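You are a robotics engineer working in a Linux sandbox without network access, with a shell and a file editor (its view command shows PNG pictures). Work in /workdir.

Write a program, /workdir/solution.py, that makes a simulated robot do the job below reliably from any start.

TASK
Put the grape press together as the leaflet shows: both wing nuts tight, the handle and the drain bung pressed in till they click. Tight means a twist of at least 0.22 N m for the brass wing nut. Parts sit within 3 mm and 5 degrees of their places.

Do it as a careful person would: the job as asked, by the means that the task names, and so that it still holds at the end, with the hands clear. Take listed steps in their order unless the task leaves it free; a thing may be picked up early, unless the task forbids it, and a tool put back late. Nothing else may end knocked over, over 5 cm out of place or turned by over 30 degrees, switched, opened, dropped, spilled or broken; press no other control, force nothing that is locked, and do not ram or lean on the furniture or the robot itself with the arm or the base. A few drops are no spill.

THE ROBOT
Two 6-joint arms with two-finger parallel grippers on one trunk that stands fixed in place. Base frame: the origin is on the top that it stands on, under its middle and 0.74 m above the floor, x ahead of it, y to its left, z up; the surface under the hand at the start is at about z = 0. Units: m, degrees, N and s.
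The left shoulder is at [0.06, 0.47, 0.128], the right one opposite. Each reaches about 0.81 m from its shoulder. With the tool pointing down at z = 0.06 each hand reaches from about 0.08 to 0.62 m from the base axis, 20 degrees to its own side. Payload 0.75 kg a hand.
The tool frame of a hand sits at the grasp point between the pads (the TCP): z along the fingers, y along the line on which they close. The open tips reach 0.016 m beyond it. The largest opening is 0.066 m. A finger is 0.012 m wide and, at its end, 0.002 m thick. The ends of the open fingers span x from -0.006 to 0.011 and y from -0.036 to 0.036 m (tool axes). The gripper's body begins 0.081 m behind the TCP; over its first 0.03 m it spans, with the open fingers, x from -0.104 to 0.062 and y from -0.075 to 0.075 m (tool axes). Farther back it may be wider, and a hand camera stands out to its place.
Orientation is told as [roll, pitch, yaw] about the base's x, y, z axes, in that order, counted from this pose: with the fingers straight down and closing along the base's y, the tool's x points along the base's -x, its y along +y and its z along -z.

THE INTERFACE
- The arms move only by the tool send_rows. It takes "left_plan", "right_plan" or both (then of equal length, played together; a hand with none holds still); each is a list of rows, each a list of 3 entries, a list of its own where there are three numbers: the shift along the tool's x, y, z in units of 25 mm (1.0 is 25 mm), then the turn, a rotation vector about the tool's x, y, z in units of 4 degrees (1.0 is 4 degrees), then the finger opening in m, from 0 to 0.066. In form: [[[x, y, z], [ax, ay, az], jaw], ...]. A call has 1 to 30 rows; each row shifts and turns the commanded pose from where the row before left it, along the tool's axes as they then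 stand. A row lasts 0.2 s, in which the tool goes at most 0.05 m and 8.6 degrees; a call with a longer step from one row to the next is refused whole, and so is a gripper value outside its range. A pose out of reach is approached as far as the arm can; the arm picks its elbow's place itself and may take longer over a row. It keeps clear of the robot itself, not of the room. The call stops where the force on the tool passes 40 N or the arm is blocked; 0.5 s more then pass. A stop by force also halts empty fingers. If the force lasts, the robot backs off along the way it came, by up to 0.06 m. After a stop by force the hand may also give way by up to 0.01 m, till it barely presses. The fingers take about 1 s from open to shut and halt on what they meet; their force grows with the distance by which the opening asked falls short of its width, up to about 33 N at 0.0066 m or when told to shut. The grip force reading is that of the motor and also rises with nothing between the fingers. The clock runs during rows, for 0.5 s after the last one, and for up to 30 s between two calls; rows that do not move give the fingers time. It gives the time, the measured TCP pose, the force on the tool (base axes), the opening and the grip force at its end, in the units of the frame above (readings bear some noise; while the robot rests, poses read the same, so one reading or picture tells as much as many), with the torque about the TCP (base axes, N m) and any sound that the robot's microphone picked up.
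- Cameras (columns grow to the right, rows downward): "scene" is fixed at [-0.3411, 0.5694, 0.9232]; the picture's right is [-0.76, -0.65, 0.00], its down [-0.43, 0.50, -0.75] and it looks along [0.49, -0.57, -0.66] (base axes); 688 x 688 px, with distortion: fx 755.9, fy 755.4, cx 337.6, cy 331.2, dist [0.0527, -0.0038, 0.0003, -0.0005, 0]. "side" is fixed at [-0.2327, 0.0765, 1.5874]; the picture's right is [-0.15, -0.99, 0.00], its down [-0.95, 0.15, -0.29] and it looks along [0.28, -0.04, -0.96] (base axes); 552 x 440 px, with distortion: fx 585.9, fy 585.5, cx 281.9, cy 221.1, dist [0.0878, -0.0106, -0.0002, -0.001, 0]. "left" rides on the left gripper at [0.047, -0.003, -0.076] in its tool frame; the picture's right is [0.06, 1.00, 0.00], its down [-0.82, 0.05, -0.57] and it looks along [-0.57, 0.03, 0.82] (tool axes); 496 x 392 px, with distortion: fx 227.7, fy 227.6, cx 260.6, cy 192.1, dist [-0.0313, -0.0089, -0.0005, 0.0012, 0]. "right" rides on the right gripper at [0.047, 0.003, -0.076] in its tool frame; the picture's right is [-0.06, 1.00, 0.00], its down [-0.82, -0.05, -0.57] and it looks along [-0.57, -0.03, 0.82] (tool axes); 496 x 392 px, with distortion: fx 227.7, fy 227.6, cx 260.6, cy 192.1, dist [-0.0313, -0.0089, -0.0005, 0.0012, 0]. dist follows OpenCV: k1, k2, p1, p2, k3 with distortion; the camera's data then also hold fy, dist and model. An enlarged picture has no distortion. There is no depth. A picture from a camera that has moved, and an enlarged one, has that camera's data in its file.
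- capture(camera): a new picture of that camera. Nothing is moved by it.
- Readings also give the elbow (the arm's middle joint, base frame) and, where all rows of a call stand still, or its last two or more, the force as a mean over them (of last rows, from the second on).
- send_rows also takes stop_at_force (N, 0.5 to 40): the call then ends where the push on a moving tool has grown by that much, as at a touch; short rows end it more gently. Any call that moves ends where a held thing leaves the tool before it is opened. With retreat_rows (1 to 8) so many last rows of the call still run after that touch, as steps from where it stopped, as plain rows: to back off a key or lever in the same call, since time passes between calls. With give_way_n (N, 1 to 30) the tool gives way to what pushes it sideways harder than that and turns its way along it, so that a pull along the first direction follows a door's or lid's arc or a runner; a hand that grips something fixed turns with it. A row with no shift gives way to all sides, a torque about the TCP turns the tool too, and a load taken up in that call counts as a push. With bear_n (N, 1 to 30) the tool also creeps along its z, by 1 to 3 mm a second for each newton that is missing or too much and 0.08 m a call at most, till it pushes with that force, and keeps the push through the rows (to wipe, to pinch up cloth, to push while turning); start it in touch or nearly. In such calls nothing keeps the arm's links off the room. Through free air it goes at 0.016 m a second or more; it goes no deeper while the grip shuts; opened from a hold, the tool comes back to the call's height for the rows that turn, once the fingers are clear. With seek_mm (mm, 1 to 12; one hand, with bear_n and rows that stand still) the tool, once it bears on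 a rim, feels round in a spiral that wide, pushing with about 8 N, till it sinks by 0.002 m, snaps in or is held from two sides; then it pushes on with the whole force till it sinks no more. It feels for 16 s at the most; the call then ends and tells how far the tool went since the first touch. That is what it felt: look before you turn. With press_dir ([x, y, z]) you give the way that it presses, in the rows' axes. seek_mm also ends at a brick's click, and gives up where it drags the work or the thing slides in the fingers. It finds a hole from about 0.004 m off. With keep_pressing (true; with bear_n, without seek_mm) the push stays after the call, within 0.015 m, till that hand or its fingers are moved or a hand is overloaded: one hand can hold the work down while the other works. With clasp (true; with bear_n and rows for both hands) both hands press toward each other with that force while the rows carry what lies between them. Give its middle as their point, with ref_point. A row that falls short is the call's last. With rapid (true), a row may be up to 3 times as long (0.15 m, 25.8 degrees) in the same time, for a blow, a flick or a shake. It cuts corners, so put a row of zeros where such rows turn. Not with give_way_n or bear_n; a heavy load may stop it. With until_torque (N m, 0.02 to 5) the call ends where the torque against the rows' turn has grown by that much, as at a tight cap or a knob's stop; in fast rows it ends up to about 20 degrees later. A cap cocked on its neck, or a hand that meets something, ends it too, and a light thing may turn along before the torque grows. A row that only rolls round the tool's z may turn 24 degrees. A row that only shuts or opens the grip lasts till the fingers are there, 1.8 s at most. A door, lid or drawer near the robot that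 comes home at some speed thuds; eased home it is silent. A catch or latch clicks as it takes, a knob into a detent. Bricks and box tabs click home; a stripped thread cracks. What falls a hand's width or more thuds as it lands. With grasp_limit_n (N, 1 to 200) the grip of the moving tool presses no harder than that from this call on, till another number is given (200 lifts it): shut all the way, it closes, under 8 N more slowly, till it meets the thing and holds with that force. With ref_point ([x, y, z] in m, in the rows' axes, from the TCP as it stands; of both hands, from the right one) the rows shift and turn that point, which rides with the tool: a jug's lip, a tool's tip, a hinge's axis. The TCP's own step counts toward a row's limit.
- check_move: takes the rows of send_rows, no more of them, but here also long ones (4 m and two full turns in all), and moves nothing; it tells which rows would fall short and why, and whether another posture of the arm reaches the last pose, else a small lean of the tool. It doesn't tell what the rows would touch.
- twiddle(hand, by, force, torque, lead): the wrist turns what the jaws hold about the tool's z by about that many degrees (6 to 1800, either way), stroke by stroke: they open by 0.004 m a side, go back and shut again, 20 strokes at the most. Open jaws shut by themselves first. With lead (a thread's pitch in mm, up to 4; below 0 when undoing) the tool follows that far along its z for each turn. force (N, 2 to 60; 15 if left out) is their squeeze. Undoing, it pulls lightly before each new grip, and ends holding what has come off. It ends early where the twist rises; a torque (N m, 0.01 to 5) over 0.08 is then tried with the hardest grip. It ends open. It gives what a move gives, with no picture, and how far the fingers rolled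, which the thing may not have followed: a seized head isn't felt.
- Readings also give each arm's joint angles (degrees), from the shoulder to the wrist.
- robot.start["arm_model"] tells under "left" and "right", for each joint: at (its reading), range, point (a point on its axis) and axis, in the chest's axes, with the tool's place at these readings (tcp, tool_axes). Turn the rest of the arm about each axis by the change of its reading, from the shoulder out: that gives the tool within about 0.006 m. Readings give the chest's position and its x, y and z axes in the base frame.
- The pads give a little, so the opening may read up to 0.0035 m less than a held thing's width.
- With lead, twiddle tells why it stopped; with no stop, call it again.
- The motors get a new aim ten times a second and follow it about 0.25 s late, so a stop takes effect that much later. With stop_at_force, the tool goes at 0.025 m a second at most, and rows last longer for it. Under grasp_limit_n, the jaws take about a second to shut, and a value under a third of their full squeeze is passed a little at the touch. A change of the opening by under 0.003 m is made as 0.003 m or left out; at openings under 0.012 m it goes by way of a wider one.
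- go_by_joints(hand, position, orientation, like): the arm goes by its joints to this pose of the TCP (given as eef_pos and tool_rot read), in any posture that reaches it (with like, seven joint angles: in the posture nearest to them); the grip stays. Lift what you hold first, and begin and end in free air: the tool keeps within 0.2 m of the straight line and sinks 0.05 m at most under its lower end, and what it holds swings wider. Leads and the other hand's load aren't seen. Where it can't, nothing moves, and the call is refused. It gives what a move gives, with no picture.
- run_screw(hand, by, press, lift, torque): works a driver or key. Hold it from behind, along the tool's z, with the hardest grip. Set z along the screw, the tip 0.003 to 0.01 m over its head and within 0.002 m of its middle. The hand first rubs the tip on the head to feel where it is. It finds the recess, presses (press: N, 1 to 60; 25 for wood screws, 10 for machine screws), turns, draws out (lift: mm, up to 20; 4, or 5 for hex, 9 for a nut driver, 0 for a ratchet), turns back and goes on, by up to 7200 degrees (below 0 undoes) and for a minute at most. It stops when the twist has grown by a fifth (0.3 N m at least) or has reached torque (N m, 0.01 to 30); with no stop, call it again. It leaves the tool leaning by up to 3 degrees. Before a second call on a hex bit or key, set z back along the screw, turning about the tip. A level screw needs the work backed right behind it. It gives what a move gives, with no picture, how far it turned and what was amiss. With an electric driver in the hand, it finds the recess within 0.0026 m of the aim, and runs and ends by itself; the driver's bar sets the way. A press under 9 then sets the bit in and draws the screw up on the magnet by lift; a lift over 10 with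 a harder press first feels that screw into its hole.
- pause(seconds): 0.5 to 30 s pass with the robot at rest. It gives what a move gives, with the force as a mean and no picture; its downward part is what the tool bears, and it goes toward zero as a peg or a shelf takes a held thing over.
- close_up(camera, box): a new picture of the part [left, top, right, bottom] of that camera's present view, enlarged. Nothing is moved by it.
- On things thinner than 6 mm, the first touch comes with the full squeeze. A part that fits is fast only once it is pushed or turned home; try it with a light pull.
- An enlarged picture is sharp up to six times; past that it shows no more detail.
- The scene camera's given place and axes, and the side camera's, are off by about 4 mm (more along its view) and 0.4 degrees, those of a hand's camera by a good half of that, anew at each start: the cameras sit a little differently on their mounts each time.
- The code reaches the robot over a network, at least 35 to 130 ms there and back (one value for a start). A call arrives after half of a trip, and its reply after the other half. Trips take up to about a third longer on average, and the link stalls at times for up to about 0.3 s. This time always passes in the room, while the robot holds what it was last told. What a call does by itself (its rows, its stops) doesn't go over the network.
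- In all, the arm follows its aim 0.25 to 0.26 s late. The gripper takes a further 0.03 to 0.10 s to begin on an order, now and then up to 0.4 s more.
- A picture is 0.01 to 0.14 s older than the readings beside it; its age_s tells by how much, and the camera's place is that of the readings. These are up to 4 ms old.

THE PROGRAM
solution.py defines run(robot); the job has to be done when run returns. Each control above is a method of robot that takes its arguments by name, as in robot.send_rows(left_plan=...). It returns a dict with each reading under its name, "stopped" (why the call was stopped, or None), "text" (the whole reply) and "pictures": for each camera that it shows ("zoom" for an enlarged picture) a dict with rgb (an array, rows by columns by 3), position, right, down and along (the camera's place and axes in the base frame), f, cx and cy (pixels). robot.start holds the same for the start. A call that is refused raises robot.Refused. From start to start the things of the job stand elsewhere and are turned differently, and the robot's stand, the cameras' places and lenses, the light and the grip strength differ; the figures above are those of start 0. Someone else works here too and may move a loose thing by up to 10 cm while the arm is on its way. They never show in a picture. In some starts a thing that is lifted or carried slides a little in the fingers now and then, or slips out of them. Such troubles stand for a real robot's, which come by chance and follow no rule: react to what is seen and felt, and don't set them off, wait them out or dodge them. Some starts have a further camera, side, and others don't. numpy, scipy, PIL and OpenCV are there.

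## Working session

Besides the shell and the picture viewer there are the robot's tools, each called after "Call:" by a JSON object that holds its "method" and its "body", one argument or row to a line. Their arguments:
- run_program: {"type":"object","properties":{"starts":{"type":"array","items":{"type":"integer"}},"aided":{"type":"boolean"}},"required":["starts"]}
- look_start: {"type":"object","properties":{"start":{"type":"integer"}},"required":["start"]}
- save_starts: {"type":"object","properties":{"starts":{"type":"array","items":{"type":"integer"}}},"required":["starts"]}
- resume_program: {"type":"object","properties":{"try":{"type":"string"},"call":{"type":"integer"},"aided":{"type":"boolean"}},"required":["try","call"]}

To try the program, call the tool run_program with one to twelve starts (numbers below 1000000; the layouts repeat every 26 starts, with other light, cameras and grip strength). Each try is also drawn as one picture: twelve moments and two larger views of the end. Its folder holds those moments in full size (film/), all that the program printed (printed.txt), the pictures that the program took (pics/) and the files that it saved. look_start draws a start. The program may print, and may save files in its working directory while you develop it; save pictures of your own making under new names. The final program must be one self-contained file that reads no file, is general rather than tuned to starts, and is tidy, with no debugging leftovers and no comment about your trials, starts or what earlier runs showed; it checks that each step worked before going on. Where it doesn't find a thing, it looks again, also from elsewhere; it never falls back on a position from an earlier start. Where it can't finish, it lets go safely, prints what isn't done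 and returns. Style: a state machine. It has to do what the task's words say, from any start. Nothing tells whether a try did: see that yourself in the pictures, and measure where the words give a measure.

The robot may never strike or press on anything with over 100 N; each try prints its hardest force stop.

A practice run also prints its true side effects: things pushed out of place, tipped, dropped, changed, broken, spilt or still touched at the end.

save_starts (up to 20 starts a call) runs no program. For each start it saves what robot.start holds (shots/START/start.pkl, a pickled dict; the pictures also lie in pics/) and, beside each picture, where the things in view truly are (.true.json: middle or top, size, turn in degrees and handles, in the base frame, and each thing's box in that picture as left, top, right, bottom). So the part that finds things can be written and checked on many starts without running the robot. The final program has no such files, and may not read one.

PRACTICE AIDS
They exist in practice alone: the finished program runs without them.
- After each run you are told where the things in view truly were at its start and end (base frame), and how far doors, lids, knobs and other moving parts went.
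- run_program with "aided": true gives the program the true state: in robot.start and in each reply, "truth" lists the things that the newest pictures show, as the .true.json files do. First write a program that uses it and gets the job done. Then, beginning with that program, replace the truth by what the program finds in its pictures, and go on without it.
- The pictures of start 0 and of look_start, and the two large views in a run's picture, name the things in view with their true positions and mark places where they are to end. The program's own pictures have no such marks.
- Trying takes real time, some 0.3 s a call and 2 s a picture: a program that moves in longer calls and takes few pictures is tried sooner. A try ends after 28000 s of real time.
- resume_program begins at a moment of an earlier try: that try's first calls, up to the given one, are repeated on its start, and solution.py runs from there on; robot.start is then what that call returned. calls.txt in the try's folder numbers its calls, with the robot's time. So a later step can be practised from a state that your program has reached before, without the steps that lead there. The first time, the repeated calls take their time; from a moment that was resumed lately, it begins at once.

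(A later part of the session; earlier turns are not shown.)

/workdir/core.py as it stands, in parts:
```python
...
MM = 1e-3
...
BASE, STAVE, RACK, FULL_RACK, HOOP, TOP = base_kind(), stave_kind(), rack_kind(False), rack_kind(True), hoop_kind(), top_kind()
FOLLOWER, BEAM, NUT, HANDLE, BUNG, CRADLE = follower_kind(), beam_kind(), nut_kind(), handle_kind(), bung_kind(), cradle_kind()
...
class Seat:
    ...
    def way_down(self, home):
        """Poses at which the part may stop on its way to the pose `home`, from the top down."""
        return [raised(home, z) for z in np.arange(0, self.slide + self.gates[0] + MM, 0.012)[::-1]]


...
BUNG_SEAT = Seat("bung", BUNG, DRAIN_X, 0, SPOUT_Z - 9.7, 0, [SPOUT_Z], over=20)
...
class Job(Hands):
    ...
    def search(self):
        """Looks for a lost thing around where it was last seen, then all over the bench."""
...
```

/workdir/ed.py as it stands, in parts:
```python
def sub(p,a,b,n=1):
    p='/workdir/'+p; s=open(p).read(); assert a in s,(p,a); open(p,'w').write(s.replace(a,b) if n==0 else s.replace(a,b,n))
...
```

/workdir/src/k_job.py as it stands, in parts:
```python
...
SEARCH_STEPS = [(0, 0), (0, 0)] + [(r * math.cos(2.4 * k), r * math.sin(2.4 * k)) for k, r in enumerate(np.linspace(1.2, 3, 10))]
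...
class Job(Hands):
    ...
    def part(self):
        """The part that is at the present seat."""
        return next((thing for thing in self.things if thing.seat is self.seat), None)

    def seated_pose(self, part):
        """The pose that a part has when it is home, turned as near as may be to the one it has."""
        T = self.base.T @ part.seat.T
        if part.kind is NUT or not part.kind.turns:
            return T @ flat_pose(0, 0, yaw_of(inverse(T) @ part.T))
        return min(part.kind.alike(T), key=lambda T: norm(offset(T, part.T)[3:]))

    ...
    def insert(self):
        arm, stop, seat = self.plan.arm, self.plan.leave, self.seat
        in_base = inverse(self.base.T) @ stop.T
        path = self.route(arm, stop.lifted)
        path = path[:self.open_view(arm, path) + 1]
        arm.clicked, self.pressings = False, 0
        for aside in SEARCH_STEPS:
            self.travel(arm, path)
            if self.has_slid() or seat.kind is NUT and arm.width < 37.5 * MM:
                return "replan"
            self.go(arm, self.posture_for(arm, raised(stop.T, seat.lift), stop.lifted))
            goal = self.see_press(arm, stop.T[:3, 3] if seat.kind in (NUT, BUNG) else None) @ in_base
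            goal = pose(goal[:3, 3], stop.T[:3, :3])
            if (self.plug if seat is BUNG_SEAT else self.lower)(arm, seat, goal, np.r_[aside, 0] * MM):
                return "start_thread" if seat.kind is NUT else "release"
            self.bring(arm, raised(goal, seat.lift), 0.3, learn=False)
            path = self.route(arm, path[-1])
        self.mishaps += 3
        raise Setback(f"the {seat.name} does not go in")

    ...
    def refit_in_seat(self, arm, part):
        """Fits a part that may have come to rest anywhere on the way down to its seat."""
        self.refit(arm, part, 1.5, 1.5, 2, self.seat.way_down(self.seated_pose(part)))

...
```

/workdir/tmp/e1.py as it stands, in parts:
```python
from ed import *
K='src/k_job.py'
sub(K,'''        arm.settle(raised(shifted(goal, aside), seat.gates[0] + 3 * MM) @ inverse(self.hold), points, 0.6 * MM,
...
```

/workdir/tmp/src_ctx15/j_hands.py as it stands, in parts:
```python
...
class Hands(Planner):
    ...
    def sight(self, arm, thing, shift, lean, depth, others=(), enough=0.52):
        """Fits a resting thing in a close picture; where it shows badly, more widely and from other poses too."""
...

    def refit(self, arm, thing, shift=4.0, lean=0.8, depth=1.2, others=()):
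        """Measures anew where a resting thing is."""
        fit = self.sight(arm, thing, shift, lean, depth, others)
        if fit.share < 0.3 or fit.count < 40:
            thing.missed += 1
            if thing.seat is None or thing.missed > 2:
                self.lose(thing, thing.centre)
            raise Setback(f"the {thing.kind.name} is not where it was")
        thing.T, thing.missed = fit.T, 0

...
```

```bash
cd /workdir && sed -n '/    def takes/,$p' src/i_plan.py
```

```text
    def takes(self, thing, T=None, solids=None, wanted=None):
        """For each arm and grip, the stop that takes a thing; `wanted` tells which of them are worth working out."""
        poses = thing.kind.alike(thing.T if T is None else T)
        solids = self.solids(thing) if solids is None else solids
        return [best_stop(arm, grip, poses, LIFT, solids, grip.opening, thing.failures[arm, grip] + thing.failures[arm])
                if worth else Stop() for (arm, grip), worth in zip(self.ways(thing.kind), wanted or itertools.repeat(True))]

    def among_best(self, kind, stops, count=8):
        """For each arm and grip, whether its stop is one of the easiest."""
        costs = [stop.cost + grip.cost for stop, (_, grip) in zip(stops, self.ways(kind))]
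        return [cost < NEVER and cost <= min(min(costs) + 5, sorted(costs)[count - 1]) for cost in costs]

    def leave(self, arm, grip, seat, solids):
        """The stop that leaves a part at its seat."""
        T, surcharge = raised(self.base.T @ seat.T, seat.slide), self.attempts[seat, arm, grip]
        if seat.kind is not NUT:
            return best_stop(arm, grip, seat.kind.alike(T), seat.lift, solids, grip.release, surcharge)
        poses = [T @ flat_pose(0, 0, yaw * DEG) for yaw in range(0, 360, 15)]
        roll = STROKE + 12 * DEG if grip.T[2, 2] < -math.cos(7 * DEG) else 0.0
        stop = best_stop(arm, grip, poses, seat.lift, solids, grip.release, 0.0, NUT_BACK_OFF, roll)
        stop.cost = 2.5 * stop.cost + surcharge
        return stop

    def leaves(self, seat, solids):
        return [self.leave(arm, grip, seat, solids) if grip.fits else Stop() for arm, grip in self.ways(seat.kind)]

    def transfer(self, thing, takes, leaves):
        return cheapest(Transfer(arm, thing, grip, take, leave)
                        for (arm, grip), take, leave in zip(self.ways(thing.kind), takes, leaves))

    def pick_up(self, thing, stops):
        """The easiest of some stops, as a transfer that leads nowhere yet."""
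        return self.transfer(thing, stops, [Stop(0, lifted=stop.lifted) for stop in stops])

    def room_at(self, kind, poses, solids, rises):
        balls = kind.balls[::max(1, len(kind.balls) // 60)]
        return np.min([gaps([balls_at(raised(T, z), balls) for T in poses], solids, 0.05, -1) for z in rises], 0)

    def spots(self, thing, set_down, least=0.02):
        """Resting poses for a part on free places of the bench, with the room around each."""
        kind = thing.kind
        found = resting_poses(kind, set_down, np.arange(0.1, 0.54, 0.03), np.arange(-0.54, 0.55, 0.03), 45)
        room = self.room_at(kind, found, self.solids(thing) + [tube(125, 0, 200).moved(self.base.T)], (-0.035, 0, 0.035))
        return [(T, gap) for T, gap in zip(found, room) if gap > least]

    def tight_spots(self, thing, set_down):
        """Resting poses between the two arms at which a part just fits in."""
        kind = thing.kind
        found = resting_poses(kind, set_down, np.arange(0.08, 0.42, 0.015), np.arange(-0.12, 0.13, 0.015), 22.5)
        room = self.room_at(kind, found, self.solids(thing) + self.parts_to_come(kind), (0, 0.035))
        return [(T, gap / 2) for T, gap in zip(found, room) if gap > 0.01]

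    def relay(self, thing, leaves, spots, worst=NEVER):
        """A transfer to one of the places that `spots` gives, from which one of the stops `leaves` is within reach.

        The way on from there counts no more than `worst`.  A fallen part that cannot be stood up from where it is
        goes to a place from which it can.
        """
        kind, best, least_cost = thing.kind, None, NEVER
        ways = self.ways(kind)
        righting = np.zeros(len(ways), bool)
        for rest, tip in kind.set_downs:
            able = [clears_bench(kind, grip, rest @ tip) for _, grip in ways]
            takes = self.takes(thing, wanted=able)
            if rest is kind.rests[0]:
                righting |= able
            else:
                leaves = [Stop(0, lifted=self.home(arm)) if good else Stop() for (arm, _), good in zip(ways, righting & able)]
            if cheapest(takes).cost < NEVER:
                break
        else:
            return None, NEVER
        ends = [self.pick_up(thing, stops) for stops in (takes, leaves)]
        solids, wanted = self.solids(thing) + self.parts_to_come(kind), [self.among_best(kind, stops) for stops in (takes, leaves)]

        def guess(spot):
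            reach = [norm(spot[0][:2, 3] - end.arm.shoulder[:2]) for end in ends if end.cost < NEVER]
            return max(0.48, *reach) + max(0.0, 0.27 - min(reach)) - 2 * spot[1] + 0.05 * norm(spot[0][:2, 3] - thing.T[:2, 3])
        for index, (T, room) in enumerate(sorted(spots(thing, (rest, tip)), key=guess)[:250]):
            first = self.transfer(thing, takes, self.takes(thing, T @ tip, solids, wanted[0]))
            first.rest, cost = T, first.cost + (0.05 - room) / 0.02
            if cost < least_cost:
                cost += min(worst, self.transfer(thing, self.takes(thing, T, solids, wanted[1]), leaves).cost)
            if cost < least_cost:
                best, least_cost = first, cost
            if least_cost < ends[0].cost + min(worst, ends[1].cost) + 1.5 + index / 12:
                break
        return best, least_cost

    def crowds(self, beam):
        """Whether the loose beam reaches over or close to the press or another part."""
        others = [s for thing in self.things if thing is not beam and thing.kind.grips for s in thing.solids()]
        shadow = [balls_at(raised(beam.T, z), BEAM.balls) for z in (-0.04, 0)]
        return gaps(shadow, others + self.base.solids(), floor=-1).min() < 0.02

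    def will_be_shut_in(self, thing):
        """Whether a loose part lies so close to the press that it will be hard to take once the press has grown."""
        coming = self.parts_to_come(thing.kind)
        if thing.checked is thing.T or not coming or norm(thing.T[:2, 3] - self.base.T[:2, 3]) > 0.2 + thing.kind.radius:
            return False
        fixed = self.solids(*[other for other in self.things if other.kind.grips and not other.seat])
        now, later = (cheapest(self.takes(thing, solids=solids)).cost for solids in (fixed, fixed + coming))
        if later < max(2.5, now + 1):
            thing.checked = thing.T
        return thing.checked is not thing.T

    def share_out(self, seats):
        """The transfer for the first of some like seats that leaves easy parts for the others, and that seat's stops."""
        things, leaves = self.loose(seats[0].kind), []
        fitting = [grip.fits for _, grip in self.ways(seats[0].kind)]
        solids = self.solids(*things[:len(things) == 1])
        for seat in seats:
            leaves.append(self.leaves(seat, solids))
            solids = solids + [solid.moved(self.base.T @ seat.T) for solid in seat.kind.solids]
        options = [[self.transfer(thing, takes, stops) for stops in leaves]
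                   for thing, takes in ((thing, self.takes(thing, wanted=fitting)) for thing in things)]
        rows, columns = linear_sum_assignment([[min(option.cost, 12) for option in row] for row in options])
        LOG('share', [(options[r][k].arm.hand[0], STAVE.grips.index(options[r][k].grip) if seats[0].kind is STAVE else 0, round(min(options[r][k].cost, 99), 1)) for k, r in sorted(zip(columns, rows))])  #D
        return options[rows[np.argmin(columns)]][0], leaves[0]


def carried_balls(kind, hold, width):
    return np.vstack([hand_balls(width), balls_at(hold, kind.balls)])
```

```bash
cd /workdir && cat > tmp/e2.py <<'E'
from ed import *
sub('src/j_hands.py','''    def refit(self, arm, thing, shift=4.0, lean=0.8, depth=1.2, others=()):
        """Measures anew where a resting thing is."""
        fit = self.sight(arm, thing, shift, lean, depth, others)
        if fit.share < 0.3 or fit.count < 40:''','''    def refit(self, arm, thing, shift=4.0, lean=0.8, depth=1.2, others=(), least=0.3):
        """Measures anew where a resting thing is."""
        fit = self.sight(arm, thing, shift, lean, depth, others)
        if fit.share < least or fit.count < 40:''')
sub('src/k_job.py','''self.refit(arm, part, 1.5, 1.5, 2, self.seat.way_down(self.seated_pose(part)))''','''self.refit(arm, part, 1.5, 1.5, 2, self.seat.way_down(self.seated_pose(part)), 0.48 if part.kind is BEAM else 0.4)''')
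E
./py tmp/e2.py; python3 build.py x_all.py; ./lg 055_start215 150 | grep -B3 -A1 "SETBACK insert stave" | cut -d' ' -f1,3- | head -20;  ./lg 055_start215 150 | sed -n '/== stave 7/,/SETBACK/p' | grep "==\|hold\|base\|gate" | cut -d' ' -f1,3- | head -42
```

```text
326 over [-2.8 1.4 21.4|-0.1 -0.0 -0.1]
327 gate [0.7 -0.6 -3.0|0.1 -0.2 -0.2]
328 more [1.6 -0.3 -3.6|0.1 -0.4 -0.3]
329 SETBACK insert stave 7 the stave 7 does not go in []
332 snap held left [ 0.26 -0.09  0.16] w 10.80
214 == stave 7 left grip 5 0.79 [0.23 0.17 0.01] [ 0.25 -0.09  0.01]
223 hold stave [0.5 -0.2 -0.1|-0.4 0.1 -0.0] 0.74 467 w 10.80
225 base [2.2 0.3 1.2|0.4 -0.1 0.2] 0.66 349
229 gate [1.5 -1.8 -1.1|-0.4 -0.3 0.1]
232 hold stave [0.3 0.1 -0.2|-0.2 0.2 -0.2] 0.73 463 w 10.80
234 base [2.6 0.2 0.8|0.4 -0.2 0.2] 0.66 347
238 gate [1.9 -3.3 -0.8|-0.6 -0.4 -0.3]
241 hold stave [1.7 1.2 -1.2|-0.7 1.0 0.1] 0.74 460 w 10.80
243 base [2.7 0.3 1.1|0.4 -0.2 0.3] 0.67 349
246 gate [1.2 -1.6 -1.2|-0.4 -0.3 -0.2]
249 hold stave [0.3 -0.0 -0.2|-0.0 0.2 -0.1] 0.73 458 w 10.80
251 base [2.8 0.3 1.0|0.4 -0.2 0.3] 0.67 344
255 gate [2.0 -1.4 -1.0|-0.4 -0.4 0.0]
258 hold stave [0.2 -0.4 -0.1|0.2 0.1 -0.1] 0.74 458 w 10.80
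260 base [2.6 0.3 1.0|0.4 -0.2 0.2] 0.67 345
263 gate [1.9 -2.8 -1.1|-0.5 -0.4 -0.1]
266 hold stave [1.0 0.1 -0.7|-0.1 0.6 -0.0] 0.74 457 w 10.80
268 base [2.3 0.4 1.2|0.4 -0.1 0.3] 0.66 342
272 gate [2.1 -1.6 -1.0|-0.3 -0.4 -0.1]
275 hold stave [1.7 0.1 -1.2|0.0 1.1 0.1] 0.74 454 w 10.80
277 base [2.8 0.3 1.1|0.5 -0.2 0.3] 0.66 339
281 gate [0.7 -0.9 -2.4|-0.2 -0.0 -0.2]
285 hold stave [2.3 0.0 -1.7|-0.0 1.5 -0.0] 0.74 451 w 10.80
287 base [2.9 0.5 1.2|0.4 -0.2 0.3] 0.65 325
291 gate [3.5 -1.3 -1.1|-0.3 -0.5 -0.4]
294 hold stave [2.8 0.2 -2.4|-0.2 1.9 -0.0] 0.74 450 w 10.80
296 base [2.8 0.6 1.0|0.5 -0.3 0.3] 0.70 331
300 gate [2.2 -1.3 -0.9|-0.3 -0.5 -0.0]
303 hold stave [1.5 0.2 -1.3|-0.0 1.0 0.2] 0.75 448 w 10.80
305 base [3.1 0.8 1.4|0.4 -0.2 0.4] 0.68 316
309 gate [2.2 -1.4 -1.4|-0.5 -0.4 0.1]
313 hold stave [0.8 0.1 -0.7|-0.1 0.6 0.0] 0.76 446 w 10.80
315 base [2.5 0.6 1.0|0.5 -0.2 0.3] 0.71 299
319 gate [3.8 -1.1 -1.0|-0.2 -0.8 -0.3]
322 hold stave [1.8 0.3 -1.6|-0.1 1.3 0.0] 0.76 444 w 10.80
325 base [3.1 1.0 1.0|0.4 -0.2 0.3] 0.69 312
327 gate [0.7 -0.6 -3.0|0.1 -0.2 -0.2]
341 == stave 7 left grip 4 0.99 [0.29 0.21 0.01] [ 0.25 -0.09  0.01]
349 hold stave [-0.7 0.0 0.6|-0.4 -0.3 0.1] 0.72 424 w 10.80
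351 base [2.4 -0.2 0.8|0.5 -0.2 0.2] 0.65 408
359 gate [-0.9 0.5 -3.4|0.1 0.1 0.1]
364 == stave 8 right grip 0 0.58 [ 0.13 -0.24  0.01] [ 0.34 -0.1   0.01]
```

```bash
cd /workdir && cat > tmp/st7.py <<'E'
import glob,re,sys,numpy as np
np.set_printoptions(precision=2,suppress=True)
S=[];Bn=[]
num=lambda l:np.array(re.search(r'\[(.*?)\]',l).group(1).replace('|',' ').split(),float)
for f in sorted(sum([glob.glob(f'/workdir/runs/{r}_start*/log.txt') for r in sys.argv[1:]],[])):
    cur=None
    for l in open(f):
        w=l.split()
        if l.startswith('  ') or len(w)<3: continue
        if w[2]=='==': cur=[]; kind=w[3]; (S if kind=='stave' else Bn if kind=='bung' else []).append(cur); continue
        if cur is None: continue
        if w[2]=='over': cur.append([num(l),None,False])
        elif w[2] in('gate','touch') and cur: cur[-1][1]=num(l)
        elif w[2] in('down','seated') and cur: cur[-1][2]=True
A=[(a[0],a[1],a[2],k) for c in S for k,a in enumerate(c) if a[1] is not None]
for lo,hi in((0,.7),(.7,1.2),(1.2,1.7),(1.7,2.2),(2.2,3),(3,9)):
    x=[a[2] for a in A if lo<=np.hypot(*a[1][:2])<hi]; y=[a[2] for a in A if lo<=np.hypot(*a[0][:2])<hi]; print(lo,hi,'by gate',len(x),round(np.mean(x),2),' by over',len(y),round(np.mean(y),2))
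print('tries',np.bincount([len(c) for c in S]))
d=[(c[k][1][:2]-c[k][0][:2],c[k+1][1][:2]-c[k+1][0][:2],c[k][1][:2],c[k+1][1][:2]) for c in S for k in range(min(1,len(c)-1)) if c[k+1][1] is not None and c[k][1] is not None]
d=np.array(d); print(len(d),'corr drift',np.corrcoef(d[:,0].ravel(),d[:,1].ravel())[0,1],'corr gate',np.corrcoef(d[:,2].ravel(),d[:,3].ravel())[0,1],d.std((0,2)))
for c in Bn:
    if len(c)>2: print(' '.join('%s'%(a[1][:3] if a[1] is not None else '') for a in c[:10]))
E
./py tmp/st7.py 052 053 054 055 | head -40; ./sb 055_start215 3 3 150 | tail -12
```

```text
0 0.7 by gate 238 0.88  by over 269 0.8
0.7 1.2 by gate 198 0.86  by over 156 0.7
1.2 1.7 by gate 98 0.59  by over 126 0.61
1.7 2.2 by gate 53 0.32  by over 70 0.46
2.2 3 by gate 38 0.05  by over 40 0.4
3 9 by gate 49 0.0  by over 13 0.54
tries [  2 371  45  12  12   4   1   9   1   0   0   0   1   0   0   0   0   0
   0   0   1]
86 corr drift 0.19179602057921133 corr gate 0.3305952618301604 [1.66 1.49 1.67 1.27]
[ 0.4  3.  -0. ] [ 2.1  3.1 -0.9] [0.8 2.9 0.5] [-0.2  2.5 -0.2] [1.2 2.7 3.9] [ 1.4  3.2 -0.5] [0.1 2.3 1.9] [ 1.5  1.5 -3.7]
[0.6 1.9 1.1] [-0.5  1.9 -1. ] [0.3 2.3 0.4] [ 0.  -0.  -0.2] [0.6 2.6 0.5] [-0.4  1.8 -3.7]
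[0.5 2.4 1.9] [-0.1  2.4  0. ] [0.6 1.7 2.5] [ 0.6  1.  -4. ]
[-0.2  3.5  2.1] [ 0.8  1.  -0.2] [1.1 2.4 1.8] [-0.4  2.1 -3.4]
[1.1 2.6 0. ] [ 0.4  2.5 -0.6] [1.  2.9 1.7] [ 1.3  0.6 -3.3]
[2.4 1.5 1.8] [ 0.9  2.5 -0.4] [0.8 3.6 3.6] [ 0.1  0.7 -3.8]
[ 0.2  2.2 -0.2] [ 0.9  1.8 -0.5] [0.6 2.1 0.3] [ 0.5  0.5 -3.7]
[ 0.3  0.9 -0.3] [ 0.1 -0.4  0. ] [ 0.2 -0.5 -0.6] [ 0.1  1.1 -3.9]
[ 0.7  2.7 -0.6] [-0.1  1.2 -1. ] [0.7 3.1 0.5] [ 1.2  0.3 -4.9]
[ 1.5  1.8 -0.4] [ 0.5  2.  -0.9] [ 2.1  2.1 -0.9] [ 0.9  1.5 -1.1] [1.7 2.9 1.8] [-0.1  2.7 -0.1] [1.2 2.8 1.7] [ 1.1  1.5 -1.6]
[0.4 2.5 0. ] [ 1.2  2.7 -0.7] [1.2 3.  1.2] [ 1.2  1.6 -0.2] [0.3 2.5 0.9] [ 1.3  0.7 -3.9]
[2.8 2.5 1.3] [2.  2.3 0.1] [1.6 2.3 2. ] [ 0.4  1.6 -3.7]
[1.4 0.8 0.6] [ 0.7  0.6 -1. ] [1.5 2.5 1.1] [ 0.3  1.5 -0.5] [1.3 4.  3.2] [ 1.3  1.6 -4. ]
[ 0.4  1.  -0.4] [ 0.6 -0.7 -0.4] [0.1 1.9 0.4] [ 0.4  0.4 -0.1] [0.7 1.2 1.2] [3.7 3.1 1.1] [1.8 1.3 1.7] [1.5 3.2 0.4] [0.7 1.1 1.3] [2.8 3.4 1.4]
[ 0.4 -0.6  1.3] [-0.6 -0.9 -0.4] [-0.3 -0.9  1.7] [-0.1 -0.6 -0.7] [ 0.1 -0.8  0.6] [ 0.2 -0.4 -0.1] [ 0.2 -0.2  1.1] [ 0.2 -0.5 -0.1] [-0.1 -0.6  1.6] [-0.3 -0.5 -0. ]
[1.6 0.7 0.3] [ 3.1  1.4 -0.4] [1.9 2.  2.2] [ 0.9  0.3 -3.6]
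[2.4 3.  3.5] [ 1.4  2.  -0.7] [1.4 3.4 1.8] [-0.2  1.  -3.8]
[ 2.   1.7 -0.2] [ 2.4  2.4 -0.6] [2.  3.  0.3] [ 0.4  1.4 -3.1]
[2.7 2.4 1.4] [ 1.4  2.4 -0.8] [ 0.6  1.6 -1.2] [ 1.   1.6 -1. ] [0.6 2.9 1.4] [-0.   2.6 -0.5] [-0.5  3.2  0.9] [ 0.6  2.2 -0.5] [0.3 2.1 1. ] [-1.8  2.  -3.7]
328 573 more [1.6 -0.3 -3.6|0.1 -0.4 -0.3]
329 575 SETBACK insert stave 7 the stave 7 does not go in []
--
523 900 at [-1.6 0.7 0.6|0.1 -0.0 0.2] q [-43.68  10.05 125.02  43.98  30.39 -79.23]
526 904 shut [0.6 -0.2 0.8|-0.3 -0.1 -0.1] 42.20 28.90
528 908 !! send_rows stopped in row 5 (left hand): the held thing left the tool; cmd=meas [] [106.2, 88.4] 
529 909 SETBACK insert eared hoop stopped in row 5 (left hand): the held thing left the tool;  ['travel', 'follow', 'track']
--
568 962 gate [-0.7 -0.7 -6.4|0.2 0.1 -0.1]
569 962 hold eared hoop [0.1 -0.0 -0.0|0.0 0.0 0.1] 0.80 582 w 42.00
570 965 FAULT hoop
571 966 SETBACK insert eared hoop the held thing left the tool ['faulty']
```

```bash
cd /workdir && cat > tmp/e3.py <<'E'
from ed import *
K='src/k_job.py'
sub(K,'''        arm.clicked, self.pressings = False, 0
        for aside in SEARCH_STEPS:
''','''        arm.clicked, self.pressings, drifts = False, 0, []
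        for step in SEARCH_STEPS:
''')
sub(K,'''            if (self.plug if seat is BUNG_SEAT else self.lower)(arm, seat, goal, np.r_[aside, 0] * MM):
                return "start_thread" if seat.kind is NUT else "release"
''','''            aside = np.r_[step, 0] * MM - 0.8 * np.mean(drifts or [0], 0)
            if (self.plug if seat is BUNG_SEAT else self.lower)(arm, seat, goal, aside):
                return "start_thread" if seat.kind is NUT else "release"
            if seat.kind is STAVE:
                drifts.append((arm.tool @ self.hold - goal)[:3, 3] * (1, 1, 0) - aside)
''')
E
./py tmp/e3.py; python3 build.py x_all.py
```

```text
(no output)
```

Call:
{"method": "run_program", "body": {
  "starts": [233,235,238,241,245,248,251,252,254,258]
}}

```text
start 233: the program ran to its end; ended at 1539 s after 835 calls; force stops 0; side effects: none; picture: runs/056_start233/film.png
truly, at the start (base frame, m): oak stave middle [0.102, 0.165, 0.066], turned -83.0 degrees; oak stave middle [0.154, 0.172, 0.066], turned -83.0 degrees; oak stave middle [0.108, 0.12, 0.066], turned -83.0 degrees; oak stave middle [0.16, 0.127, 0.066], turned -83.0 degrees; oak stave middle [0.114, 0.074, 0.066], turned -83.0 degrees; oak stave middle [0.166, 0.081, 0.066], turned -83.0 degrees; oak stave middle [0.221, -0.231, 0.066], turned -86.0 degrees; oak stave middle [0.273, -0.228, 0.066], turned -86.0 degrees; oak stave middle [0.224, -0.277, 0.066], turned -86.0 degrees; oak stave middle [0.276, -0.274, 0.066], turned -86.0 degrees; oak stave middle [0.227, -0.323, 0.066], turned -86.0 degrees; oak stave middle [0.279, -0.32, 0.066], turned -86.0 degrees; black eared hoop middle [0.384, 0.191, 0.008], turned 93.0 degrees; tinned top hoop middle [0.414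, -0.183, 0.01], turned 81.0 degrees; press follower middle [0.479, -0.408, 0.042], turned 137.0 degrees; red press beam middle [0.524, 0.305, 0.044], turned 35.0 degrees
truly, at the end (base frame, m): oak stave middle [0.31, 0.056, 0.07], turned 75.0 degrees; oak stave middle [0.239, -0.015, 0.07], turned -165.0 degrees; oak stave middle [0.254, 0.041, 0.07], turned -45.0 degrees; oak stave middle [0.254, -0.041, 0.07], turned -135.0 degrees; oak stave middle [0.336, 0.041, 0.07], turned -135.0 degrees; oak stave middle [0.28, 0.056, 0.07], turned -75.0 degrees; oak stave middle [0.28, -0.056, 0.07], turned -105.0 degrees; oak stave middle [0.336, -0.041, 0.07], turned -45.0 degrees; oak stave middle [0.239, 0.015, 0.07], turned -15.0 degrees; oak stave middle [0.351, -0.015, 0.07], turned -15.0 degrees; oak stave middle [0.31, -0.056, 0.07], turned -75.0 degrees; oak stave middle [0.351, 0.015, 0.07], turned 15.0 degrees; black eared hoop middle [0.295, -0.001, 0.07], turned 90.0 degrees; tinned top hoop middle [0.295, 0.0, 0.121], turned 23.0 degrees; press follower middle [0.295, 0.001, 0.072], turned -148.0 degrees; red press beam middle [0.294, 0.001, 0.163], turned -90.0 degrees
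END 20 t 1539

start 235: the program ran to its end; ended at 1555 s after 838 calls; force stops 0; side effects: none; picture: runs/056_start235/film.png
truly, at the start (base frame, m): oak stave middle [0.187, 0.308, 0.066], turned -84.0 degrees; oak stave middle [0.239, 0.313, 0.066], turned -84.0 degrees; oak stave middle [0.192, 0.262, 0.066], turned -84.0 degrees; oak stave middle [0.244, 0.267, 0.066], turned -84.0 degrees; oak stave middle [0.197, 0.216, 0.066], turned -84.0 degrees; oak stave middle [0.249, 0.222, 0.066], turned -84.0 degrees; oak stave middle [0.218, -0.187, 0.066], turned -97.0 degrees; oak stave middle [0.269, -0.193, 0.066], turned -97.0 degrees; oak stave middle [0.212, -0.232, 0.066], turned -97.0 degrees; oak stave middle [0.263, -0.239, 0.066], turned -97.0 degrees; oak stave middle [0.206, -0.278, 0.066], turned -97.0 degrees; oak stave middle [0.257, -0.285, 0.066], turned -97.0 degrees; black eared hoop middle [0.394, 0.188, 0.008], turned -83.0 degrees; tinned top hoop middle [0.418, -0.279, 0.01], turned -63.0 degrees; press follower middle [0.235, -0.547, 0.042], turned 29.0 degrees; red press beam middle [0.513, 0.456, 0.044], turned -101.0 degrees
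truly, at the end (base frame, m): oak stave middle [0.24, -0.015, 0.07], turned -165.0 degrees; oak stave middle [0.31, 0.056, 0.07], turned -105.0 degrees; oak stave middle [0.254, 0.041, 0.07], turned -44.0 degrees; oak stave middle [0.336, 0.041, 0.07], turned -135.0 degrees; oak stave middle [0.255, -0.041, 0.07], turned -135.0 degrees; oak stave middle [0.28, 0.056, 0.07], turned -75.0 degrees; oak stave middle [0.28, -0.055, 0.07], turned -106.0 degrees; oak stave middle [0.31, -0.056, 0.07], turned 104.0 degrees; oak stave middle [0.336, -0.041, 0.07], turned -45.0 degrees; oak stave middle [0.24, 0.015, 0.07], turned -15.0 degrees; oak stave middle [0.351, 0.015, 0.07], turned -165.0 degrees; oak stave middle [0.351, -0.015, 0.07], turned -15.0 degrees; black eared hoop middle [0.295, -0.001, 0.07], turned -90.0 degrees; tinned top hoop middle [0.298, 0.001, 0.121], turned -150.0 degrees; press follower middle [0.294, -0.001, 0.072], turned 15.0 degrees; red press beam middle [0.295, 0.0, 0.163], turned -90.0 degrees
Setback in take: the wing nut lies another way
END 20 t 1555

start 238: the program ran to its end; ended at 1581 s after 863 calls; force stops 0; side effects: none; picture: runs/056_start238/film.png
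truly, at the start (base frame, m): oak stave middle [0.191, 0.203, 0.066], turned -94.0 degrees; oak stave middle [0.243, 0.199, 0.066], turned -94.0 degrees; oak stave middle [0.187, 0.157, 0.066], turned -94.0 degrees; oak stave middle [0.239, 0.153, 0.066], turned -94.0 degrees; oak stave middle [0.184, 0.111, 0.066], turned -94.0 degrees; oak stave middle [0.236, 0.107, 0.066], turned -94.0 degrees; oak stave middle [0.206, -0.203, 0.066], turned -92.0 degrees; oak stave middle [0.258, -0.205, 0.066], turned -92.0 degrees; oak stave middle [0.205, -0.249, 0.066], turned -92.0 degrees; oak stave middle [0.257, -0.251, 0.066], turned -92.0 degrees; oak stave middle [0.203, -0.295, 0.066], turned -92.0 degrees; oak stave middle [0.255, -0.297, 0.066], turned -92.0 degrees; black eared hoop middle [0.411, 0.115, 0.008], turned -82.0 degrees; tinned top hoop middle [0.398, -0.189, 0.01], turned -97.0 degrees; press follower middle [0.315, -0.401, 0.042], turned -87.0 degrees; red press beam middle [0.39, 0.488, 0.044], turned -154.0 degrees
truly, at the end (base frame, m): oak stave middle [0.336, 0.041, 0.07], turned -135.0 degrees; oak stave middle [0.239, -0.015, 0.07], turned -165.0 degrees; oak stave middle [0.254, 0.041, 0.07], turned -45.0 degrees; oak stave middle [0.254, -0.041, 0.07], turned -135.0 degrees; oak stave middle [0.28, 0.056, 0.07], turned -75.0 degrees; oak stave middle [0.31, 0.056, 0.07], turned -105.0 degrees; oak stave middle [0.28, -0.056, 0.07], turned -105.0 degrees; oak stave middle [0.336, -0.041, 0.07], turned -45.0 degrees; oak stave middle [0.239, 0.015, 0.07], turned -14.0 degrees; oak stave middle [0.35, -0.015, 0.07], turned -15.0 degrees; oak stave middle [0.351, 0.015, 0.07], turned -165.0 degrees; oak stave middle [0.31, -0.056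, 0.07], turned 105.0 degrees; black eared hoop middle [0.295, 0.0, 0.07], turned -90.0 degrees; tinned top hoop middle [0.294, -0.001, 0.121], turned 127.0 degrees; press follower middle [0.295, 0.001, 0.072], turned -88.0 degrees; red press beam middle [0.295, 0.0, 0.163], turned 90.0 degrees
Setback in take: the bung lies another way
END 20 t 1581

start 241: the program ran to its end; ended at 2349 s after 1354 calls; force stops 0; side effects: none; picture: runs/056_start241/film.png
truly, at the start (base frame, m): oak stave middle [0.234, 0.266, 0.066], turned -93.0 degrees; oak stave middle [0.286, 0.264, 0.066], turned -93.0 degrees; oak stave middle [0.232, 0.22, 0.066], turned -93.0 degrees; oak stave middle [0.284, 0.218, 0.066], turned -93.0 degrees; oak stave middle [0.23, 0.174, 0.066], turned -93.0 degrees; oak stave middle [0.282, 0.172, 0.066], turned -93.0 degrees; oak stave middle [0.134, -0.135, 0.066], turned -121.0 degrees; oak stave middle [0.179, -0.162, 0.066], turned -121.0 degrees; oak stave middle [0.111, -0.175, 0.066], turned -121.0 degrees; oak stave middle [0.155, -0.202, 0.066], turned -121.0 degrees; oak stave middle [0.087, -0.215, 0.066], turned -121.0 degrees; oak stave middle [0.132, -0.241, 0.066], turned -121.0 degrees; black eared hoop middle [0.395, 0.165, 0.008], turned -90.0 degrees; tinned top hoop middle [0.335, -0.287, 0.01], turned -79.0 degrees; press follower middle [0.528, -0.386, 0.042], turned 101.0 degrees; red press beam middle [0.145, 0.112, 0.044], turned -101.0 degrees
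truly, at the end (base frame, m): oak stave middle [0.255, -0.01, 0.07], turned 135.0 degrees; oak stave middle [0.239, -0.035, 0.07], turned 165.0 degrees; oak stave middle [0.281, 0.005, 0.07], turned -75.0 degrees; oak stave middle [0.239, -0.065, 0.07], turned -165.0 degrees; oak stave middle [0.254, -0.091, 0.07], turned -135.0 degrees; oak stave middle [0.335, -0.01, 0.07], turned -135.0 degrees; oak stave middle [0.309, 0.005, 0.07], turned -105.0 degrees; oak stave middle [0.28, -0.107, 0.07], turned -105.0 degrees; oak stave middle [0.31, -0.106, 0.07], turned 104.0 degrees; oak stave middle [0.351, -0.065, 0.07], turned -15.0 degrees; oak stave middle [0.351, -0.035, 0.07], turned 15.0 degrees; oak stave middle [0.336, -0.091, 0.07], turned -44.0 degrees; black eared hoop middle [0.295, -0.051, 0.07], turned -90.0 degrees; tinned top hoop middle [0.295, -0.053, 0.121], turned -124.0 degrees; press follower middle [0.295, -0.052, 0.072], turned 149.0 degrees; red press beam middle [0.295, -0.05, 0.163], turned 90.0 degrees
Setback in take: the follower is not where it was
Setback in check: the beam stands too high
Setback in take: stopped in row 7 (right hand): the held thing left th
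Setback in check: the beam stands too high
Setback in insert: stopped in row 5 (right hand): the held thing left 
Setback in check: the beam stands too high
Setback in insert: stopped in row 5 (right hand): the held thing left 
END 20 t 2349

start 245: the program ran to its end; ended at 1633 s after 826 calls; force stops 0; side effects: none; picture: runs/056_start245/film.png
truly, at the start (base frame, m): oak stave middle [0.133, 0.226, 0.066], turned -98.0 degrees; oak stave middle [0.184, 0.219, 0.066], turned -98.0 degrees; oak stave middle [0.126, 0.181, 0.066], turned -98.0 degrees; oak stave middle [0.178, 0.174, 0.066], turned -98.0 degrees; oak stave middle [0.12, 0.135, 0.066], turned -98.0 degrees; oak stave middle [0.171, 0.128, 0.066], turned -98.0 degrees; oak stave middle [0.07, -0.166, 0.066], turned -61.0 degrees; oak stave middle [0.115, -0.141, 0.066], turned -61.0 degrees; oak stave middle [0.092, -0.206, 0.066], turned -61.0 degrees; oak stave middle [0.137, -0.181, 0.066], turned -61.0 degrees; oak stave middle [0.114, -0.247, 0.066], turned -61.0 degrees; oak stave middle [0.16, -0.222, 0.066], turned -61.0 degrees; black eared hoop middle [0.395, 0.21, 0.008], turned -88.0 degrees; tinned top hoop middle [0.443, -0.185, 0.01], turned -89.0 degrees; press follower middle [0.498, -0.359, 0.042], turned -174.0 degrees; red press beam middle [0.503, 0.263, 0.044], turned 10.0 degrees
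truly, at the end (base frame, m): oak stave middle [0.31, 0.056, 0.07], turned -105.0 degrees; oak stave middle [0.239, -0.015, 0.07], turned -165.0 degrees; oak stave middle [0.336, 0.041, 0.07], turned -135.0 degrees; oak stave middle [0.253, -0.041, 0.07], turned -135.0 degrees; oak stave middle [0.254, 0.041, 0.07], turned -45.0 degrees; oak stave middle [0.28, 0.055, 0.07], turned -75.0 degrees; oak stave middle [0.336, -0.041, 0.07], turned -45.0 degrees; oak stave middle [0.28, -0.057, 0.07], turned -105.0 degrees; oak stave middle [0.239, 0.015, 0.07], turned -15.0 degrees; oak stave middle [0.351, -0.015, 0.07], turned -15.0 degrees; oak stave middle [0.35, 0.014, 0.07], turned -165.0 degrees; oak stave middle [0.31, -0.056, 0.07], turned 106.0 degrees; black eared hoop middle [0.295, -0.001, 0.07], turned -90.0 degrees; tinned top hoop middle [0.295, -0.001, 0.121], turned 31.0 degrees; press follower middle [0.295, 0.0, 0.072], turned -98.0 degrees; red press beam middle [0.295, -0.001, 0.163], turned -90.0 degrees
END 20 t 1633

start 248: the program ran to its end; ended at 1629 s after 905 calls; force stops 0; side effects: none; picture: runs/056_start248/film.png
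truly, at the start (base frame, m): oak stave middle [0.125, 0.185, 0.066], turned -114.0 degrees; oak stave middle [0.172, 0.164, 0.066], turned -114.0 degrees; oak stave middle [0.106, 0.143, 0.066], turned -114.0 degrees; oak stave middle [0.153, 0.122, 0.066], turned -114.0 degrees; oak stave middle [0.087, 0.101, 0.066], turned -114.0 degrees; oak stave middle [0.134, 0.08, 0.066], turned -114.0 degrees; oak stave middle [0.21, -0.172, 0.066], turned -110.0 degrees; oak stave middle [0.259, -0.19, 0.066], turned -110.0 degrees; oak stave middle [0.194, -0.215, 0.066], turned -110.0 degrees; oak stave middle [0.243, -0.233, 0.066], turned -110.0 degrees; oak stave middle [0.178, -0.259, 0.066], turned -110.0 degrees; oak stave middle [0.227, -0.276, 0.066], turned -110.0 degrees; black eared hoop middle [0.395, 0.215, 0.008], turned -90.0 degrees; tinned top hoop middle [0.434, -0.188, 0.01], turned -1.0 degrees; press follower middle [0.407, -0.439, 0.042], turned 76.0 degrees; red press beam middle [0.355, 0.115, 0.044], turned -74.0 degrees
truly, at the end (base frame, m): oak stave middle [0.239, -0.015, 0.07], turned -165.0 degrees; oak stave middle [0.31, 0.056, 0.07], turned -105.0 degrees; oak stave middle [0.254, 0.041, 0.07], turned -45.0 degrees; oak stave middle [0.28, 0.056, 0.07], turned -75.0 degrees; oak stave middle [0.255, -0.041, 0.07], turned 45.0 degrees; oak stave middle [0.336, 0.041, 0.07], turned -135.0 degrees; oak stave middle [0.28, -0.056, 0.07], turned -105.0 degrees; oak stave middle [0.351, 0.015, 0.07], turned 15.0 degrees; oak stave middle [0.31, -0.056, 0.07], turned 105.0 degrees; oak stave middle [0.351, -0.015, 0.07], turned -16.0 degrees; oak stave middle [0.336, -0.041, 0.07], turned -45.0 degrees; oak stave middle [0.239, 0.015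, 0.07], turned -15.0 degrees; black eared hoop middle [0.295, -0.001, 0.07], turned -90.0 degrees; tinned top hoop middle [0.295, 0.001, 0.121], turned 128.0 degrees; press follower middle [0.295, 0.0, 0.072], turned 151.0 degrees; red press beam middle [0.294, -0.001, 0.163], turned -90.0 degrees
END 20 t 1629

start 251: the program ran to its end; ended at 1478 s after 800 calls; force stops 0; side effects: none; picture: runs/056_start251/film.png
truly, at the start (base frame, m): oak stave middle [0.066, 0.24, 0.066], turned -52.0 degrees; oak stave middle [0.107, 0.272, 0.066], turned -52.0 degrees; oak stave middle [0.094, 0.203, 0.066], turned -52.0 degrees; oak stave middle [0.135, 0.235, 0.066], turned -52.0 degrees; oak stave middle [0.122, 0.167, 0.066], turned -52.0 degrees; oak stave middle [0.163, 0.199, 0.066], turned -52.0 degrees; oak stave middle [0.175, -0.175, 0.066], turned -104.0 degrees; oak stave middle [0.226, -0.188, 0.066], turned -104.0 degrees; oak stave middle [0.164, -0.22, 0.066], turned -104.0 degrees; oak stave middle [0.214, -0.233, 0.066], turned -104.0 degrees; oak stave middle [0.153, -0.265, 0.066], turned -104.0 degrees; oak stave middle [0.203, -0.277, 0.066], turned -104.0 degrees; black eared hoop middle [0.395, 0.215, 0.008], turned -90.0 degrees; tinned top hoop middle [0.429, -0.113, 0.01], turned 74.0 degrees; press follower middle [0.446, -0.29, 0.042], turned -164.0 degrees; red press beam middle [0.504, 0.381, 0.044], turned 93.0 degrees
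truly, at the end (base frame, m): oak stave middle [0.254, -0.041, 0.07], turned -135.0 degrees; oak stave middle [0.31, 0.056, 0.07], turned 75.0 degrees; oak stave middle [0.28, 0.056, 0.07], turned -75.0 degrees; oak stave middle [0.336, 0.041, 0.07], turned -135.0 degrees; oak stave middle [0.254, 0.041, 0.07], turned -45.0 degrees; oak stave middle [0.238, -0.015, 0.07], turned -165.0 degrees; oak stave middle [0.28, -0.056, 0.07], turned -105.0 degrees; oak stave middle [0.351, 0.015, 0.07], turned 15.0 degrees; oak stave middle [0.31, -0.056, 0.07], turned 105.0 degrees; oak stave middle [0.351, -0.015, 0.07], turned -15.0 degrees; oak stave middle [0.336, -0.041, 0.07], turned -44.0 degrees; oak stave middle [0.239, 0.015, 0.07], turned -15.0 degrees; black eared hoop middle [0.295, 0.0, 0.07], turned -90.0 degrees; tinned top hoop middle [0.295, 0.0, 0.121], turned 105.0 degrees; press follower middle [0.294, -0.001, 0.072], turned -89.0 degrees; red press beam middle [0.295, 0.0, 0.163], turned 90.0 degrees
Setback in insert: out of reach
Setback in insert: out of reach
Setback in insert: out of reach
END 20 t 1478

start 252: the program ran to its end; ended at 1786 s after 982 calls; force stops 0; side effects: none; picture: runs/056_start252/film.png
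truly, at the start (base frame, m): oak stave middle [0.162, 0.201, 0.066], turned -122.0 degrees; oak stave middle [0.206, 0.174, 0.066], turned -122.0 degrees; oak stave middle [0.137, 0.162, 0.066], turned -122.0 degrees; oak stave middle [0.182, 0.135, 0.066], turned -122.0 degrees; oak stave middle [0.113, 0.123, 0.066], turned -122.0 degrees; oak stave middle [0.157, 0.096, 0.066], turned -122.0 degrees; oak stave middle [0.169, -0.096, 0.066], turned -83.0 degrees; oak stave middle [0.221, -0.09, 0.066], turned -83.0 degrees; oak stave middle [0.174, -0.142, 0.066], turned -83.0 degrees; oak stave middle [0.226, -0.136, 0.066], turned -83.0 degrees; oak stave middle [0.18, -0.187, 0.066], turned -83.0 degrees; oak stave middle [0.231, -0.181, 0.066], turned -83.0 degrees; black eared hoop middle [0.395, 0.215, 0.008], turned -90.0 degrees; tinned top hoop middle [0.391, -0.122, 0.01], turned -4.0 degrees; press follower middle [0.336, -0.327, 0.042], turned 100.0 degrees; red press beam middle [0.346, 0.139, 0.044], turned -97.0 degrees
truly, at the end (base frame, m): oak stave middle [0.336, 0.041, 0.07], turned -135.0 degrees; oak stave middle [0.241, -0.015, 0.07], turned -165.0 degrees; oak stave middle [0.28, 0.055, 0.07], turned -75.0 degrees; oak stave middle [0.31, 0.056, 0.07], turned -105.0 degrees; oak stave middle [0.255, 0.04, 0.07], turned -45.0 degrees; oak stave middle [0.255, -0.04, 0.07], turned -135.0 degrees; oak stave middle [0.351, 0.015, 0.07], turned 15.0 degrees; oak stave middle [0.28, -0.056, 0.07], turned -105.0 degrees; oak stave middle [0.336, -0.041, 0.07], turned -45.0 degrees; oak stave middle [0.31, -0.056, 0.07], turned 106.0 degrees; oak stave middle [0.351, -0.015, 0.07], turned -15.0 degrees; oak stave middle [0.241, 0.015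, 0.07], turned -15.0 degrees; black eared hoop middle [0.295, 0.0, 0.07], turned -90.0 degrees; tinned top hoop middle [0.298, -0.001, 0.121], turned -6.0 degrees; press follower middle [0.295, 0.0, 0.072], turned 175.0 degrees; red press beam middle [0.296, -0.001, 0.163], turned 90.0 degrees
Setback in take: the bung lies another way
Setback in check: the bung is not where it was
Setback in press: the bung is not where it was
Setback in press: the bung is not where it was
END 20 t 1786

start 254: the program ran to its end; ended at 1983 s after 1070 calls; force stops 0; side effects: none; picture: runs/056_start254/film.png
truly, at the start (base frame, m): oak stave middle [0.115, 0.268, 0.066], turned -70.0 degrees; oak stave middle [0.163, 0.286, 0.066], turned -70.0 degrees; oak stave middle [0.13, 0.225, 0.066], turned -70.0 degrees; oak stave middle [0.179, 0.243, 0.066], turned -70.0 degrees; oak stave middle [0.146, 0.181, 0.066], turned -70.0 degrees; oak stave middle [0.195, 0.199, 0.066], turned -70.0 degrees; oak stave middle [0.262, -0.11, 0.066], turned -112.0 degrees; oak stave middle [0.31, -0.13, 0.066], turned -112.0 degrees; oak stave middle [0.244, -0.153, 0.066], turned -112.0 degrees; oak stave middle [0.292, -0.172, 0.066], turned -112.0 degrees; oak stave middle [0.227, -0.195, 0.066], turned -112.0 degrees; oak stave middle [0.275, -0.215, 0.066], turned -112.0 degrees; black eared hoop middle [0.363, 0.33, 0.008], turned -74.0 degrees; tinned top hoop middle [0.509, -0.213, 0.01], turned 114.0 degrees; press follower middle [0.468, -0.392, 0.042], turned 73.0 degrees; red press beam middle [0.198, 0.587, 0.044], turned -53.0 degrees
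truly, at the end (base frame, m): oak stave middle [0.336, 0.141, 0.07], turned -135.0 degrees; oak stave middle [0.336, 0.059, 0.07], turned 135.0 degrees; oak stave middle [0.351, 0.115, 0.07], turned 15.0 degrees; oak stave middle [0.254, 0.059, 0.07], turned -135.0 degrees; oak stave middle [0.31, 0.156, 0.07], turned 75.0 degrees; oak stave middle [0.31, 0.044, 0.07], turned 105.0 degrees; oak stave middle [0.28, 0.156, 0.07], turned -75.0 degrees; oak stave middle [0.28, 0.044, 0.07], turned -105.0 degrees; oak stave middle [0.254, 0.141, 0.07], turned -45.0 degrees; oak stave middle [0.239, 0.085, 0.07], turned 15.0 degrees; oak stave middle [0.239, 0.115, 0.07], turned -15.0 degrees; oak stave middle [0.351, 0.085, 0.07], turned -15.0 degrees; black eared hoop middle [0.296, 0.101, 0.07], turned -90.0 degrees; tinned top hoop middle [0.295, 0.1, 0.121], turned -142.0 degrees; press follower middle [0.294, 0.099, 0.072], turned 78.0 degrees; red press beam middle [0.296, 0.101, 0.163], turned 90.0 degrees
END 20 t 1983

start 258: the program ran to its end; ended at 1666 s after 918 calls; force stops 0; side effects: none; picture: runs/056_start258/film.png
truly, at the start (base frame, m): oak stave middle [0.175, 0.218, 0.066], turned -91.0 degrees; oak stave middle [0.227, 0.217, 0.066], turned -91.0 degrees; oak stave middle [0.174, 0.172, 0.066], turned -91.0 degrees; oak stave middle [0.226, 0.171, 0.066], turned -91.0 degrees; oak stave middle [0.173, 0.126, 0.066], turned -91.0 degrees; oak stave middle [0.225, 0.125, 0.066], turned -91.0 degrees; oak stave middle [0.138, -0.216, 0.066], turned -84.0 degrees; oak stave middle [0.19, -0.21, 0.066], turned -84.0 degrees; oak stave middle [0.143, -0.262, 0.066], turned -84.0 degrees; oak stave middle [0.195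, -0.256, 0.066], turned -84.0 degrees; oak stave middle [0.148, -0.307, 0.066], turned -84.0 degrees; oak stave middle [0.199, -0.302, 0.066], turned -84.0 degrees; black eared hoop middle [0.402, 0.128, 0.008], turned -89.0 degrees; tinned top hoop middle [0.4, -0.267, 0.01], turned -6.0 degrees; press follower middle [0.351, -0.541, 0.042], turned 101.0 degrees; red press beam middle [0.478, 0.349, 0.044], turned -23.0 degrees
truly, at the end (base frame, m): oak stave middle [0.254, -0.009, 0.07], turned 136.0 degrees; oak stave middle [0.24, -0.035, 0.07], turned 165.0 degrees; oak stave middle [0.254, -0.091, 0.07], turned -135.0 degrees; oak stave middle [0.239, -0.065, 0.07], turned -165.0 degrees; oak stave middle [0.31, 0.006, 0.07], turned -105.0 degrees; oak stave middle [0.28, 0.006, 0.07], turned -74.0 degrees; oak stave middle [0.28, -0.106, 0.07], turned -105.0 degrees; oak stave middle [0.336, -0.091, 0.07], turned -45.0 degrees; oak stave middle [0.336, -0.009, 0.07], turned -135.0 degrees; oak stave middle [0.351, -0.065, 0.07], turned -15.0 degrees; oak stave middle [0.351, -0.035, 0.07], turned -165.0 degrees; oak stave middle [0.31, -0.106, 0.07], turned -75.0 degrees; black eared hoop middle [0.295, -0.049, 0.07], turned -90.0 degrees; tinned top hoop middle [0.295, -0.051, 0.121], turned -39.0 degrees; press follower middle [0.296, -0.05, 0.072], turned 162.0 degrees; red press beam middle [0.295, -0.051, 0.163], turned 90.0 degrees
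Setback in take: the wing nut lies another way
END 20 t 1666
```

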